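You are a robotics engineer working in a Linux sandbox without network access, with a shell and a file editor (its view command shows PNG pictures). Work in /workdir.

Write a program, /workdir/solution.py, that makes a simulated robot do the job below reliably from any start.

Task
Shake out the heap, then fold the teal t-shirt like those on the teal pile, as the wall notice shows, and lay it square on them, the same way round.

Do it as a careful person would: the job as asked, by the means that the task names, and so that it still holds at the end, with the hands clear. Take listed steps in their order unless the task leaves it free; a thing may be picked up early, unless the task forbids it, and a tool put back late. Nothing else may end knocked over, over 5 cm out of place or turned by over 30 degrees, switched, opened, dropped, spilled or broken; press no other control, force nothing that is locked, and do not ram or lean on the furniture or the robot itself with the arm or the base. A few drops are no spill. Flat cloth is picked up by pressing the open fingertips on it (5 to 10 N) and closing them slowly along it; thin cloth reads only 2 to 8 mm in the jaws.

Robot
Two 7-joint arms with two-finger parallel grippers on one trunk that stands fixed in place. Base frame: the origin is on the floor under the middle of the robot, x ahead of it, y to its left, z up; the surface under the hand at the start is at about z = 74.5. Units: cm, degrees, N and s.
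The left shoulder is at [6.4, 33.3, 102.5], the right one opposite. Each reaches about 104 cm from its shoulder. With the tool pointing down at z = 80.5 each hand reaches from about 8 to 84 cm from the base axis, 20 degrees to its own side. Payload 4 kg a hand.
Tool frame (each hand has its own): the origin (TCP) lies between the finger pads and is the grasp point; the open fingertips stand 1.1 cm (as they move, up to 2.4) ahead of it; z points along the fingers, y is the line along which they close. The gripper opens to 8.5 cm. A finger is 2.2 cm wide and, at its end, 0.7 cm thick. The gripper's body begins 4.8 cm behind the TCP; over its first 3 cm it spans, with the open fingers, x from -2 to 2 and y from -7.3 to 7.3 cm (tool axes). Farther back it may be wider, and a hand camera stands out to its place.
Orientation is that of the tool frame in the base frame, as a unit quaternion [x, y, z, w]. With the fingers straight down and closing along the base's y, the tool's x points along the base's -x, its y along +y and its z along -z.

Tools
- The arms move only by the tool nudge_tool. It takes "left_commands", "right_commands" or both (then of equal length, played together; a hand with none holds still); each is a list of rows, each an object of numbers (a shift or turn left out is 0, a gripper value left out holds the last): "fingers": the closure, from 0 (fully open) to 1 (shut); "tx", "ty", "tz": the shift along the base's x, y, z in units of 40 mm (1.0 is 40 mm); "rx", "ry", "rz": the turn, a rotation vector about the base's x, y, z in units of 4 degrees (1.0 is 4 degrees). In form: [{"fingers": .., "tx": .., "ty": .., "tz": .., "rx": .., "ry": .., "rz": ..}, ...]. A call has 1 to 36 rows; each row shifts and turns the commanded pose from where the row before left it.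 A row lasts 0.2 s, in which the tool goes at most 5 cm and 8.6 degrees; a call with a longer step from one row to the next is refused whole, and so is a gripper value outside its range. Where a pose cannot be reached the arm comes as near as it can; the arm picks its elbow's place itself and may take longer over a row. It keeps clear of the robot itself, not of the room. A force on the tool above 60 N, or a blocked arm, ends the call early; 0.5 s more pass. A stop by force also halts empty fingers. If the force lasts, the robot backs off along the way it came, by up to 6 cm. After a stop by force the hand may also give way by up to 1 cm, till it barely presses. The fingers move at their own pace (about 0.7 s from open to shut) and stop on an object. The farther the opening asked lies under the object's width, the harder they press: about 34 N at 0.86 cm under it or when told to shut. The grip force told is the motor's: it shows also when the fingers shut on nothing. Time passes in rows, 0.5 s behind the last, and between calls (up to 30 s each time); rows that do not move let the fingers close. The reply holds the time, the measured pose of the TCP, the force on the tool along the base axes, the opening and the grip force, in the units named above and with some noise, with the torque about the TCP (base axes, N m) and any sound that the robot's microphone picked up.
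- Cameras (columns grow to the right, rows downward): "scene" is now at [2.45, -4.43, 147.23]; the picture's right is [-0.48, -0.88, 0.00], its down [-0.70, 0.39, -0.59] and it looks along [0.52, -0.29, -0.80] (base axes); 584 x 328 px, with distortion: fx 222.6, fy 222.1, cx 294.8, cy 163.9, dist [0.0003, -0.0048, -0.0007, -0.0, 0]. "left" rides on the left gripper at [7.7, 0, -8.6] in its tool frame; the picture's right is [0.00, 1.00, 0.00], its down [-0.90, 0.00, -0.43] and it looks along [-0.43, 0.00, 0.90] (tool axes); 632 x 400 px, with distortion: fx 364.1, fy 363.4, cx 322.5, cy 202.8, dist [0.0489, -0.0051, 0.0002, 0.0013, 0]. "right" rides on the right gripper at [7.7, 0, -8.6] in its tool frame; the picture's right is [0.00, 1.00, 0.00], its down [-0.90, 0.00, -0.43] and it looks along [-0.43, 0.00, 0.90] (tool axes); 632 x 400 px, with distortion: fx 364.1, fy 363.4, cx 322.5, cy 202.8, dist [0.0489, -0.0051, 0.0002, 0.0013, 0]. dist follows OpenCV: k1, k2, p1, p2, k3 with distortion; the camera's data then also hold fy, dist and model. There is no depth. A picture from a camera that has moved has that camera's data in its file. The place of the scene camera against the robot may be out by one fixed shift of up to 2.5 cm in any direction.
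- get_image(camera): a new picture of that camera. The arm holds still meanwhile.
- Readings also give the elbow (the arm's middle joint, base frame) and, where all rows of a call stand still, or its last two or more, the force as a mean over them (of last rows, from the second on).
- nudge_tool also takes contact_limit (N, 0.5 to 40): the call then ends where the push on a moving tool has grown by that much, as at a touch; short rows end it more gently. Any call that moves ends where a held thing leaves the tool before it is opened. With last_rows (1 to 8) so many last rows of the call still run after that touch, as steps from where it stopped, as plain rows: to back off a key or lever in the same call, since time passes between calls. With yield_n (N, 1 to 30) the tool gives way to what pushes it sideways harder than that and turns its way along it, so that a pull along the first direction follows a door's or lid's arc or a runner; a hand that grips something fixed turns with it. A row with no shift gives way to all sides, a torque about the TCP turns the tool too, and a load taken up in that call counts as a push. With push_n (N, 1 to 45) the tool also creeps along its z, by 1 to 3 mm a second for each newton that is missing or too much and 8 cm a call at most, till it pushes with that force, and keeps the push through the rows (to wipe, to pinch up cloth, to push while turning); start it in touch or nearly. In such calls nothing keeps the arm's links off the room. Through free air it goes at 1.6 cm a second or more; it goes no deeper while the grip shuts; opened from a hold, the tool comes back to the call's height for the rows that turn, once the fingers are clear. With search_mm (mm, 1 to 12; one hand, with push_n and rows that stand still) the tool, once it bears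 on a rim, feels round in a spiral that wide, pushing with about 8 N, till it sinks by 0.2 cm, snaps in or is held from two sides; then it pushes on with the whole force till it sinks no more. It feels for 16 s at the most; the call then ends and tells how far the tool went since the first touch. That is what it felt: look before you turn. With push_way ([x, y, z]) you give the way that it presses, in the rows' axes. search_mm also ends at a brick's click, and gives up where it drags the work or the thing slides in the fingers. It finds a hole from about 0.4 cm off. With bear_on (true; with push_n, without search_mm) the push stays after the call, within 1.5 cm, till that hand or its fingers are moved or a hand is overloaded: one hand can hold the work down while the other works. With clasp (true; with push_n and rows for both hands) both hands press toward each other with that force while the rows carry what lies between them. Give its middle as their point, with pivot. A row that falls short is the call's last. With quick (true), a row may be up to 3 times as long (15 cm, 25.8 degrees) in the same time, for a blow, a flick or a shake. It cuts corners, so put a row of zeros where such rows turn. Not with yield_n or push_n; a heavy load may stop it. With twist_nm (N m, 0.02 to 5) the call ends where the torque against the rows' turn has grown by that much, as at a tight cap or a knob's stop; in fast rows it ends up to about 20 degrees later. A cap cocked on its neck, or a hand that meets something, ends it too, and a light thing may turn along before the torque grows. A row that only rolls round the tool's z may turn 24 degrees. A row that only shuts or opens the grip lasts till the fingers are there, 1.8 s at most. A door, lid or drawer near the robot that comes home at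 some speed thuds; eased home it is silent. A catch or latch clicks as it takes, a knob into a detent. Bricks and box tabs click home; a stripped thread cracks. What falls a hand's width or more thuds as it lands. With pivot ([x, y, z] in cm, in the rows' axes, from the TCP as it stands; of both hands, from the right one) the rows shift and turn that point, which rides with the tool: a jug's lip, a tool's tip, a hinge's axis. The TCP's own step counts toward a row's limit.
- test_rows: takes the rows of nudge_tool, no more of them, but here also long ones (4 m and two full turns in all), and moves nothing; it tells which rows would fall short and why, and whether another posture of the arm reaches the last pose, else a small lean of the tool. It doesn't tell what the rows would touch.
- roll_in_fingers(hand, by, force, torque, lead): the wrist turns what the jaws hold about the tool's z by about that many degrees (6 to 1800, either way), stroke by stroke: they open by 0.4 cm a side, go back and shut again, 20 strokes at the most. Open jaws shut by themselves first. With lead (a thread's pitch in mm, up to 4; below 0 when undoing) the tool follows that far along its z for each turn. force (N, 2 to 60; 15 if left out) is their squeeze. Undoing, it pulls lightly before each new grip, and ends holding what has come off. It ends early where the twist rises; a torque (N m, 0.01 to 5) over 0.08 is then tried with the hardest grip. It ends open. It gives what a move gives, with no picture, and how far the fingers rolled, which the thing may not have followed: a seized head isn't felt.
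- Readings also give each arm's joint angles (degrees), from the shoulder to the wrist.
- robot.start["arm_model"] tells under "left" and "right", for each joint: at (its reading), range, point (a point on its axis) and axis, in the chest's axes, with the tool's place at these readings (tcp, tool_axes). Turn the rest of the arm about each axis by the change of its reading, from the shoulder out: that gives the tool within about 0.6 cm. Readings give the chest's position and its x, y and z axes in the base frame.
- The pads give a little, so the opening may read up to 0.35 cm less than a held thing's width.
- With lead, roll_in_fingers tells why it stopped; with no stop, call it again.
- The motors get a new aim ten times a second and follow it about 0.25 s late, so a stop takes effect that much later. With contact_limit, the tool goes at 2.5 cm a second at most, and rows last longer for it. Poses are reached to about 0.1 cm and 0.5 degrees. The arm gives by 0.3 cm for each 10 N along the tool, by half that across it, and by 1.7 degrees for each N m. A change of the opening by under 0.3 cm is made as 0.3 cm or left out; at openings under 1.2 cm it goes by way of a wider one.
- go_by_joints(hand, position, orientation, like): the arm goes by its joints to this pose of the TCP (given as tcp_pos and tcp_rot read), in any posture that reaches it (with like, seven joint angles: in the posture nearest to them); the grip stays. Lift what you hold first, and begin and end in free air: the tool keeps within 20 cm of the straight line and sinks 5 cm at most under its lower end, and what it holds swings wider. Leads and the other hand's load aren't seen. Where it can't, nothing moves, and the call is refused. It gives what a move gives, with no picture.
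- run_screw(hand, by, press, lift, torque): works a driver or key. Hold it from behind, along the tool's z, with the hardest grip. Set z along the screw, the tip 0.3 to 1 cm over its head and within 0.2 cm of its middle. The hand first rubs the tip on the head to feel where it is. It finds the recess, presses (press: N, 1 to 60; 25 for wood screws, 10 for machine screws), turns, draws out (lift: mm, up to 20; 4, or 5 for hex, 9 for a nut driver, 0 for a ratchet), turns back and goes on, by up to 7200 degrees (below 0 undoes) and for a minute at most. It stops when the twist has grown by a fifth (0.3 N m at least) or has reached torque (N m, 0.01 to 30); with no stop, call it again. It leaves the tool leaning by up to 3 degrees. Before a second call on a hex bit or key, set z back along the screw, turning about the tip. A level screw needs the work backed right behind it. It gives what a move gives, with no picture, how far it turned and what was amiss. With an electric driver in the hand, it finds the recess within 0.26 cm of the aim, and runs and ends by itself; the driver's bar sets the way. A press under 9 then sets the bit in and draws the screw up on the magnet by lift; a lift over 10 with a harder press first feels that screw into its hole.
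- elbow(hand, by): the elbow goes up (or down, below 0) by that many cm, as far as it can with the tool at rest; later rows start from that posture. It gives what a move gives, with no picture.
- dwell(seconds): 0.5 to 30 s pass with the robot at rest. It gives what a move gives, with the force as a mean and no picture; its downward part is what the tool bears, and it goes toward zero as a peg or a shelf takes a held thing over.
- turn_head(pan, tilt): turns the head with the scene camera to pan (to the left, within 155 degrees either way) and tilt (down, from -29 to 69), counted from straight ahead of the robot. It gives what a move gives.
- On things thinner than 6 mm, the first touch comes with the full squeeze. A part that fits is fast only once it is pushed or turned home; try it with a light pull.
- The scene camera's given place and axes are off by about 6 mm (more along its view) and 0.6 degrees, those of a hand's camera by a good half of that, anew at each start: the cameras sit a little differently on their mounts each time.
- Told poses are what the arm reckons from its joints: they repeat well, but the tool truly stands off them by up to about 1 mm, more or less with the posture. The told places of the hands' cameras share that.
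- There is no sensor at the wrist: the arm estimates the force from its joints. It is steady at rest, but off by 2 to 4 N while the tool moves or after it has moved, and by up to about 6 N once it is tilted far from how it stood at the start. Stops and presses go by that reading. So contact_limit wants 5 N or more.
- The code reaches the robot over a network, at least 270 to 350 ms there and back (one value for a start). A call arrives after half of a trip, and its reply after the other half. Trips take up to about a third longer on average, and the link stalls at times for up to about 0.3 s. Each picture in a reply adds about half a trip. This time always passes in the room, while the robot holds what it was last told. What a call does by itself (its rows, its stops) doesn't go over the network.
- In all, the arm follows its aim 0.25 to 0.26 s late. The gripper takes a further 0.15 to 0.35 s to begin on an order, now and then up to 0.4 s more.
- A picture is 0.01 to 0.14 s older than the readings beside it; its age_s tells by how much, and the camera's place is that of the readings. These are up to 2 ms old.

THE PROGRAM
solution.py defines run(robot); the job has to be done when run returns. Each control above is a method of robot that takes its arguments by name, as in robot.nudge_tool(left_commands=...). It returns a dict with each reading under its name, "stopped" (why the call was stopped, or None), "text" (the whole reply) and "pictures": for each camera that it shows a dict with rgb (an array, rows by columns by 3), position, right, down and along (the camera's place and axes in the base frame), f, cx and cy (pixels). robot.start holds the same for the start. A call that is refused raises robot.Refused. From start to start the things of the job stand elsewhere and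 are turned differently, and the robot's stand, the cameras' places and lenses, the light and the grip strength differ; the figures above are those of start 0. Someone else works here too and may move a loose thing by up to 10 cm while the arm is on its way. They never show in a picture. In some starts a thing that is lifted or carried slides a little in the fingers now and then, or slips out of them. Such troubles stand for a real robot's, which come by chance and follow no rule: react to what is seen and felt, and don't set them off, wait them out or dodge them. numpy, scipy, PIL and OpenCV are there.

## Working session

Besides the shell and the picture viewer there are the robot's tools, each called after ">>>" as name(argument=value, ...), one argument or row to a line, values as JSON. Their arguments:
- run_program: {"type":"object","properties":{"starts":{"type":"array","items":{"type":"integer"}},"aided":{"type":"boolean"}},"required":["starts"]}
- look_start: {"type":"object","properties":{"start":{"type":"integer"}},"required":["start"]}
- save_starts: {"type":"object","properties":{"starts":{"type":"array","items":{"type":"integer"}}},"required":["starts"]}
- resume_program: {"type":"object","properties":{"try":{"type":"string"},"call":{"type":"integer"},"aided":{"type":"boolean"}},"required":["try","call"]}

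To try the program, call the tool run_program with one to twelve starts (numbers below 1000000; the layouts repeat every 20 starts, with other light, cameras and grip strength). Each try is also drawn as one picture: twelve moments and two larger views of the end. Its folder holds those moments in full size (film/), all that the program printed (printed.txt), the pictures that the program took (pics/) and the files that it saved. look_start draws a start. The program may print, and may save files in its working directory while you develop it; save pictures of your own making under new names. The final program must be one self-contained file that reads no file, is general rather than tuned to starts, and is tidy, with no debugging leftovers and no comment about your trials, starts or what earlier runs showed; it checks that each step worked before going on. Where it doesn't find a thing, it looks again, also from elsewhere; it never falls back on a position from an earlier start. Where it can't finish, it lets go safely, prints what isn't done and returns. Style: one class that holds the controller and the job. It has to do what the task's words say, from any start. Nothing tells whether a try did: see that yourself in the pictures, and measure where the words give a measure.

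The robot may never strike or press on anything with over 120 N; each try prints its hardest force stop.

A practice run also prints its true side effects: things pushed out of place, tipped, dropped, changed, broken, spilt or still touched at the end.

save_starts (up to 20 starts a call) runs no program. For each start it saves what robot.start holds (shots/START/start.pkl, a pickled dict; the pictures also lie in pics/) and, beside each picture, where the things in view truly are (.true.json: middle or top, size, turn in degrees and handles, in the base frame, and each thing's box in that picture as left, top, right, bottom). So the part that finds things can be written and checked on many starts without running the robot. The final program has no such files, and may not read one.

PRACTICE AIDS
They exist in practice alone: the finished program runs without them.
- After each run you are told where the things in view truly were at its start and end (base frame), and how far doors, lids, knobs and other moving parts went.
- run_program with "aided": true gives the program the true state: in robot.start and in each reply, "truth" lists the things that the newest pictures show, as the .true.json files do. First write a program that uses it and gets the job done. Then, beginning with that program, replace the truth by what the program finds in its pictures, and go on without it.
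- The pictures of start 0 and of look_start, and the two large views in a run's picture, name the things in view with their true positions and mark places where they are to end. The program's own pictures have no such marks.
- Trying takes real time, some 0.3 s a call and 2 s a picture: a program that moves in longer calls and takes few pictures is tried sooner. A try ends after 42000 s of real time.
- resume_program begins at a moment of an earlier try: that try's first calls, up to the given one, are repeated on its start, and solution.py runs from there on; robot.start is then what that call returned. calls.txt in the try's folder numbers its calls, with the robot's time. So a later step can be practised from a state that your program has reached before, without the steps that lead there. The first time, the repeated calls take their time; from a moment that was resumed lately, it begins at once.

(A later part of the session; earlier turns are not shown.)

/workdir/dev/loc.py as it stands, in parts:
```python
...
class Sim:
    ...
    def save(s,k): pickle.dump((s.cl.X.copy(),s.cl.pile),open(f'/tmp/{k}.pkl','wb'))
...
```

```bash
cd /workdir; ls runs/002_start1/pics runs/003_start0/pics runs/004_start0/pics | head -70; cat dev/v2.py
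```

```text
runs/002_start1/pics:
000_left.json
000_left.png
000_right.json
000_right.png
000_scene.json
000_scene.png

runs/003_start0/pics:
000_left.json
000_left.png
000_right.json
000_right.png
000_scene.json
000_scene.png
003_right.json
003_right.png
006_right.json
006_right.png
009_right.json
009_right.png
011_scene.json
011_scene.png
013_scene.json
013_scene.png
015_scene.json
015_scene.png
017_scene.json
017_scene.png
019_scene.json
019_scene.png

runs/004_start0/pics:
000_left.json
000_left.png
000_right.json
000_right.png
000_scene.json
000_scene.png
005_right.json
005_right.png
008_right.json
008_right.png
009_scene.json
009_scene.png
011_right.json
011_right.png
014_right.json
014_right.png
017_right.json
017_right.png
025_scene.json
025_scene.png
029_scene.json
029_scene.png
031_scene.json
031_scene.png
"""viewer for the final-style code: from v2 import *; x = module of src/*"""
import glob,json,types,os,sys
import numpy as np,cv2
from PIL import Image
x=types.ModuleType('x'); exec(''.join(open(f).read() for f in sorted(glob.glob('/workdir/dev/src/[a-y]*_*.py'))),x.__dict__)
np.set_printoptions(precision=1,suppress=True,linewidth=170)
def pic(run,n):
    f=glob.glob(f'/workdir/runs/{run}/pics/{n:03d}_*.png') if isinstance(n,int) else [f'/workdir/runs/{run}/pics/{n}.png']
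    p=json.load(open(f[0][:-4]+'.json')); p['rgb']=np.array(Image.open(f[0]).convert('RGB')); return p
def draw(v,box,pts=(),sc=2,label='',grid=True):
    im=np.where(v.seen[...,None],v.rgb,v.rgb*.4); im=(255*(im/255)**.75).clip(0,255).astype(np.uint8)
    c=lambda p:(np.asarray(p)-x.MAP_CORNER)*x.PIXELS
    (a,b),(d,e)=c((box[0],box[2])).astype(int),c((box[1],box[3])).astype(int); im=cv2.resize(im[b:e,a:d],None,fx=sc,fy=sc,interpolation=cv2.INTER_CUBIC)[::-1].copy()
    q=lambda p:(int((p[0]-box[0])*4*sc+sc/2),int(im.shape[0]-(p[1]-box[2])*4*sc-sc/2))
    if grid:
        for u in range(-60,100,10): cv2.line(im,q((u,box[2])),q((u,box[2]+1)),(0,0,0)); cv2.putText(im,str(u),q((u,box[2]+1)),0,.35,(0,0,0))
        for w in range(40,121,10): cv2.line(im,q((box[0],w)),q((box[0]+1,w)),(0,0,0)); cv2.putText(im,str(w),q((box[0]+1,w)),0,.35,(0,0,0))
    for k,P in enumerate(pts):
        P=np.atleast_2d(P)
        for p in P: cv2.circle(im,q(p),1 if len(P)>8 else 3,[(255,0,0),(255,255,0),(255,0,255),(255,255,255)][k%4],-1)
    cv2.putText(im,label,(30,12),0,.45,(0,0,160)); return im
def sheet(ims,cols,out='/workdir/dev/o.png'):
    h=max(i.shape[0] for i in ims); w=max(i.shape[1] for i in ims); S=np.zeros((h*-(-len(ims)//cols),w*cols,3),np.uint8)
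    for k,i in enumerate(ims): S[k//cols*h:k//cols*h+i.shape[0],k%cols*w:k%cols*w+i.shape[1]]=i
    Image.fromarray(S).save(out)
```

```bash
cd /workdir; python3 - <<'E'
from PIL import Image
import glob
fs=sorted(glob.glob('runs/003_start0/pics/00[369]_right.png')+glob.glob('runs/004_start0/pics/0*_right.png'))
S=Image.new('RGB',(316*4,200*3))
for i,f in enumerate(fs): S.paste(Image.open(f).resize((316,200)),(i%4*316,i//4*200))
S.save('dev/o.png'); print(fs)
E
```

```text
['runs/003_start0/pics/003_right.png', 'runs/003_start0/pics/006_right.png', 'runs/003_start0/pics/009_right.png', 'runs/004_start0/pics/000_right.png', 'runs/004_start0/pics/005_right.png', 'runs/004_start0/pics/008_right.png', 'runs/004_start0/pics/011_right.png', 'runs/004_start0/pics/014_right.png', 'runs/004_start0/pics/017_right.png']
```

View /workdir/dev/o.png

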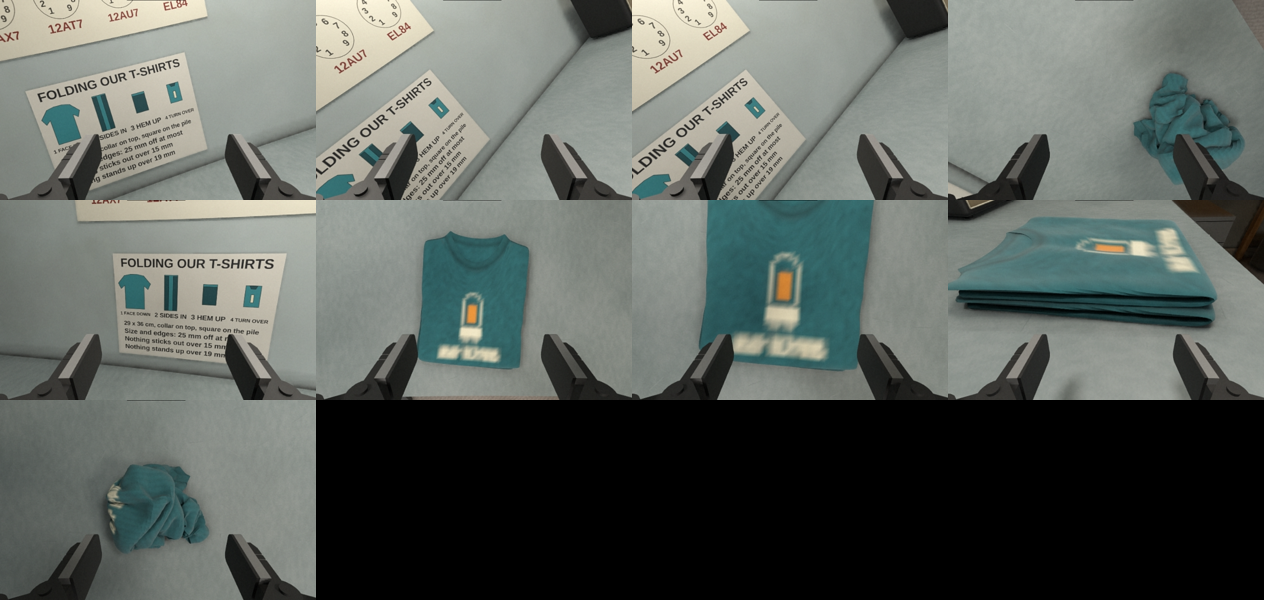

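```bash
cd /workdir/dev; cat m7.py m5.py fl3.py; ls /tmp/rs3 | wc -l; ps aux | grep python | head
```

```text
"""random design over the flip's parameters"""
from fl3 import *
import json
k=int(sys.argv[1]); rng=np.random.default_rng(k+20); t0=time.time(); th=.2
def roll(a,z,at,R0):
    s=a-at; arc=np.pi*R0*.92; t=np.clip(s/arc,0,1)*np.pi; r=R0-z; e=np.maximum(s-arc,0)
    return np.where(s>0,at+r*np.sin(t)-e,a),np.where(s>0,R0-r*np.cos(t),z)
def make(skew,narrow,mu):
    S=Sim(mu_t=.6,mu_c=mu,th=th,**CFG[k]); x=S.x; M=S.cl.M; W=S.r.w; S.cl.set_pile(300,0,0)
    def settle(X,T): S.put(X); S.cl.still=0; W.advance(T); return S.cl.X.astype(float)
    a,y,z=-M[:,0],M[:,1]+52,th*1.1-M[:,2]*th*.55
    a,z=roll(-a,z,11.2-narrow/2,2.3); X=settle(np.c_[-a,y,z],.7)
    a,z=roll(X[:,0],X[:,2],10.6-narrow/2,2.8); X=settle(np.c_[a,X[:,1],z],.9)
    y0=X[:,1]-52; y,z=roll(-y0,X[:,2],-32.9,X[:,2].max()+1.3); y=-y
    X=settle(np.c_[X[:,0]+skew*np.clip((29-y0)/29,0,1),y+30,z],1.2); m=M[:,1]>35; P=X[:,:2]-[(X[m,0].max()+X[m,0].min())/2,(X[:,1].max()+X[:,1].min())/2]
    settle(np.c_[x.place(F,P),X[:,2]],.4); return S
os.makedirs('/tmp/rs3',exist_ok=True); n=0
while time.time()-t0<60*float(sys.argv[2]):
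    skew=float(rng.choice([-1,0,1])); mu=float(rng.choice([1.1,1.6])); S=make(skew,.8,mu)
    for _ in range(4):
        U=rng.uniform; n+=1
        p=dict(skew=skew,mu=mu,top=U(7.5,14),early=U(0,1),rr=U(20,90),roll=U(0,100),ang=U(25,65),Ry=(24,31.5)[n%2]+U(-.5,.5),end=U(5,8),Lx=U(-2,2),Ry2=U(-1.5,1),Lz=U(-3,3),gap=U(1,5),bite=U(1.8,2.6),Lb=U(1.4,2))
        T=p['top']; rs=np.array((.1,.27,.6,.82,1))*(1-p['early'])+p['early']*np.array((.2,.6,.9,1,1)); a=np.radians(p['ang'])
        j=flip(S,f'{k}_{n}',Lg=(p['Lb']*1.41*np.cos(a),p['Lb']*1.41*np.sin(a),p['ang'],5.2,22,10),Rg=(p['bite'],p['Ry'],0,5.5,14,27),roll=p['roll'],rr=p['rr'],rs=rs,prof=((.1,.6*T),(.27,.92*T),(.6,T),(.82,max(T,8)),(1,p['end'])),Lend=(p['Lx'],0),Rend=(0,p['Ry2']),gap=p['gap'],lean=(22,24),Lz=p['Lz'],w=27.8)
        def g():
            j(); pickle.dump((p,S.cl.X.copy(),S.cl.pile,S.ims),open(f'/tmp/rs3/{k}_{n}.pkl','wb'))
        run(S,[g],f'x{k}',2,110)
from fl3 import *
import glob
S={k:setup(k) for k in (1,)}[1]; x=S.x; T=S.cl.T; M=S.cl.M
def metrics(X,pile,base=3.9):
    P=x.within(np.array(pile[:3],float),X[:,:2].astype(float)); (cx,cy),(w,h),an=cv2.minAreaRect(P.astype(np.float32))
    while an>45: an-=90; w,h=h,w
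    tid,B,D=RD.raster(np.c_[(P[:,0]+30)*2,(30-P[:,1])*2],250-X[:,2],T,120,120); H=(250-D-base)[tid>=0]
    Q=x.within([cx,cy,an],P); n=lambda a,b:Q[S.cl.near(a,b)]
    return dict(w=w,h=h,cx=cx,cy=cy,an=an,fill=len(H)/4/w/h,neck=n(0,64)[0],shear=n(0,64)[0]-n(0,0)[0],med=np.median(H),p95=np.percentile(H,95),mx=H.max())
rows=[]
for f in sorted(glob.glob('/tmp/rs2/*.pkl')):
    p,X,pile,ims=pickle.load(open(f,'rb'))
    rows.append((os.path.basename(f)[:-4],p,metrics(X,pile)))
pickle.dump(rows,open('/tmp/rows.pkl','wb'))
K=list(rows[0][1]); A=np.array([[r[1][k] for k in K]+[int(r[0][0])] for r in rows]); K.append('cfg'); Z=(A-A.mean(0))/(A.max(0)-A.min(0))
print(len(rows),'      '+' '.join(f'{k:>6s}' for k in K))
for m in rows[0][2]:
    y=np.array([r[2][m] for r in rows]); c=np.linalg.lstsq(np.c_[Z,0*y+1],y,rcond=None)[0]; res=y-np.c_[Z,0*y+1]@c
    print(f'{m:6s}{c[-1]:6.2f} '+' '.join(f'{v:6.2f}' for v in c[:-1]),f' sd {y.std():.2f} res {res.std():.2f}')
from fl2 import *
CFG={1:dict(h=1.4,Lb=1.05,dt=6e-4),2:dict(h=1.4,Lb=1.3,dt=4e-4)}
def setup(k,name=None):
    S=Sim(mu_t=.6,mu_c=.8,th=.2,**CFG[k]); S.load(name or f'pp{k}'); S.cl.set_pile(300,0,0); S.r.w.advance(.2); return S
def rot(ax,deg): return Rot.from_rotvec(np.asarray(ax,float)*np.radians(deg)).as_matrix()
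def axes(x,F,closing,scoop=0,pitch=0):
    """jaws close along F-azimuth closing; tips lean by scoop that way and by pitch to its left"""
    a=F[2]+closing; y=np.r_[x.unit(a),0]; z=np.array([0,0,-1.]); A=np.c_[np.cross(y,z),y,z]; n=np.r_[x.unit(a+90),0]
    return rot(n,-scoop)@rot(y,pitch)@A
def grab(S,F,G,base=0):
    """G: {i:(x,y,closing,gap,scoop,pitch)} in frame F"""
    x=S.x; W=S.r.w; st={}
    for i,(a,b,cl,gap,sc,pi) in G.items():
        A=axes(x,F,cl,sc,pi); tips=np.r_[x.place(F,[a,b]),base]+x.fingertip_retreat(gap)*A[:,2]; tips[:2]+=.8*np.clip(4*A[2,0],-1,1)*A[:2,0]; tips[2]+=1.1*abs(A[2,0])+(gap/2+.7)*abs(A[2,1])
        h=W.h[i]; h.drop(); h.gap=h.aim=gap; h.R=A; h.p=tips-2.4*A[:,2]-[0,0,.4]; h.aim=0; st[i]=tips,A
    W.advance(1.2); return st
def carry(S,F,st,K,speed=4,film=0):
    """K: {i:[(x,y,z,rot about F's y, yaw)]} keyframes in frame F"""
    x=S.x; V=np.r_[x.unit(F[2]+90),0]; P={i:np.array([np.r_[x.within(F,st[i][0][:2]),st[i][0][2],0,0]]+[np.r_[k,0,0][:5] for k in K[i]],float) for i in K}
    d=np.max([np.maximum(np.linalg.norm(np.diff(p[:,:3],axis=0),axis=1)/speed,np.abs(np.diff(p[:,3:],axis=0)).max(1)/10) for p in P.values()],0); run=np.r_[0,np.cumsum(d)]; n=int(np.ceil(run[-1]))
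    for j,m in enumerate(np.linspace(0,run[-1],n+1)[1:]):
        Q={i:np.array([np.interp(m,run,c) for c in p.T]) for i,p in P.items()}
        direct(S,{i:[(np.r_[x.place(F,q[:2]),q[2]],rot(V,q[3])@rot([0,0,1],q[4])@st[i][1])] for i,q in Q.items()})
        if film and (j+1)%int(np.ceil(n/film))==0: front(S,str(j))
def drop(S,which=(0,1)):
    S.r.w.advance(.3)
    for i in which: S.r.w.h[i].aim=3
    S.r.w.advance(1.2)
def score(S,fr,tag,base=3.9):
    x=S.x; X=S.cl.X.astype(float); P=x.within(fr,X[:,:2]); (cx,cy),(w,h),an=cv2.minAreaRect(P.astype(np.float32))
    while an>45: an-=90; w,h=h,w
    tid,B,D=RD.raster(np.c_[(P[:,0]+30)*2,(30-P[:,1])*2],250-X[:,2],S.cl.T,120,120); H=(250-D-base)[tid>=0]
    Q=x.within([cx,cy,an],P); n=lambda a,b:Q[S.cl.near(a,b)]
    print(f'{tag:14s} box {w:.1f}x{h:.1f} at {cx:.1f},{cy:.1f} turn {an:.0f} fill {len(H)/4/w/h:.2f} neck {n(0,64)[0]:.1f} hem {n(0,0)} z med {np.median(H):.1f} p95 {np.percentile(H,95):.1f} max {H.max():.1f}',flush=True); close(S,fr,tag,base)
def on_pile(S,dx=30.5,dy=0,turn=0):
    p=np.r_[S.x.place(F,[dx,dy]),F[2]+turn]; S.cl.set_pile(*p); return p
def run(S,J,k,cols=6): RD.sheet(branch(S,J),cols,f'o{k}.png')
def turned(S,deg,to=None):
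    x=S.x; X=S.cl.X.astype(float); G=np.r_[F[:2] if to is None else to,F[2]+deg]; S.put(np.c_[x.place(G,x.within(F,X[:,:2])),X[:,2]])
import signal
def run(S,J,k,cols=6,limit=100):
    def lim(j):
        def g():
            def late(*a): raise TimeoutError
            signal.signal(signal.SIGALRM,late); signal.alarm(limit); t=time.time(); j(); print(f'    {time.time()-t:.0f}s',flush=True)
        return g
    RD.sheet(branch(S,[lim(j) for j in J]),cols,f'o{k}.png')
def frames(S,F,K,speed=4,film=0):
    """K: {i:[(x,y,z,A)]} keyframes incl. the start; A = tool axes"""
    from scipy.spatial.transform import Slerp
    x=S.x; P={i:np.array([k[:3] for k in K[i]],float) for i in K}; Rs={i:Rot.from_matrix([k[3] for k in K[i]]) for i in K}
    d=np.max([np.maximum(np.linalg.norm(np.diff(P[i],axis=0),axis=1)/speed,np.degrees((Rs[i][1:]*Rs[i][:-1].inv()).magnitude())/12) for i in K],0)+1e-6; run=np.r_[0,np.cumsum(d)]; n=int(np.ceil(run[-1])); sl={i:Slerp(run,Rs[i]) for i in K}
    for j,m in enumerate(np.linspace(0,run[-1]-1e-9,n+1)[1:]):
        Q={i:np.array([np.interp(m,run,c) for c in p.T]) for i,p in P.items()}
        direct(S,{i:[(np.r_[x.place(F,q[:2]),q[2]],sl[i](m).as_matrix())] for i,q in Q.items()})
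        if film and (j+1)%int(np.ceil(n/film))==0: front(S,str(j))
PROF=((.1,9),(.27,17),(.6,19),(.8,19),(1,6.8))
def flip(S,tag,Lg=(2.35,4,0,5.5,18,25),Rg=(2.35,23.5,0,5.5,18,25),roll=0,rolls=(.12,.33,.6,.75,1),rr=83,rs=(.1,.27,.6,.8,1),prof=PROF,Lend=(0,0),Rend=(0,0),gap=2.2,lean=(17,28),Lz=0,film=0,post=None,w=28.6):
    """grips: (from left edge, from fold, closing, gap, scoop, pitch)"""
    def j():
        x=S.x; pile=on_pile(S,w/2+14.3+gap); V=np.r_[x.unit(F[2]+90),0]
        st=grab(S,F,{i:(g[0]-w/2,g[1]-18.6,*g[2:]) for i,g in enumerate((Lg,Rg))}); K={}
        for i,(g,de) in enumerate(((Lg,Lend),(Rg,Rend))):
            tips,A=st[i]; a=np.r_[x.within(F,tips[:2]),tips[2]]; e=np.array([w/2+gap+28.6-g[0]+de[0],a[1]+de[1]]); K[i]=[(*a,A)]; p0=x.pose_from(tips,A,90)
            for n,(s,z) in enumerate(prof):
                B=rot(V,rr*rs[n])@A if i else x.attitude(np.r_[0,0,0,p0[3:5]+s*(lean-p0[3:5]),p0[5]-roll*rolls[n]])
                K[i].append((*(a[:2]+s*(e-a[:2])),z+(0 if i else Lz*np.sin(np.pi*s)),B))
        frames(S,F,K,film=film); drop(S); score(S,pile,tag)
        if post: post(pile); score(S,pile,tag+'+')
    return j
303
agent    16647  0.0  0.0   4320  2632 ?        S    11:00   0:00 grep python
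```

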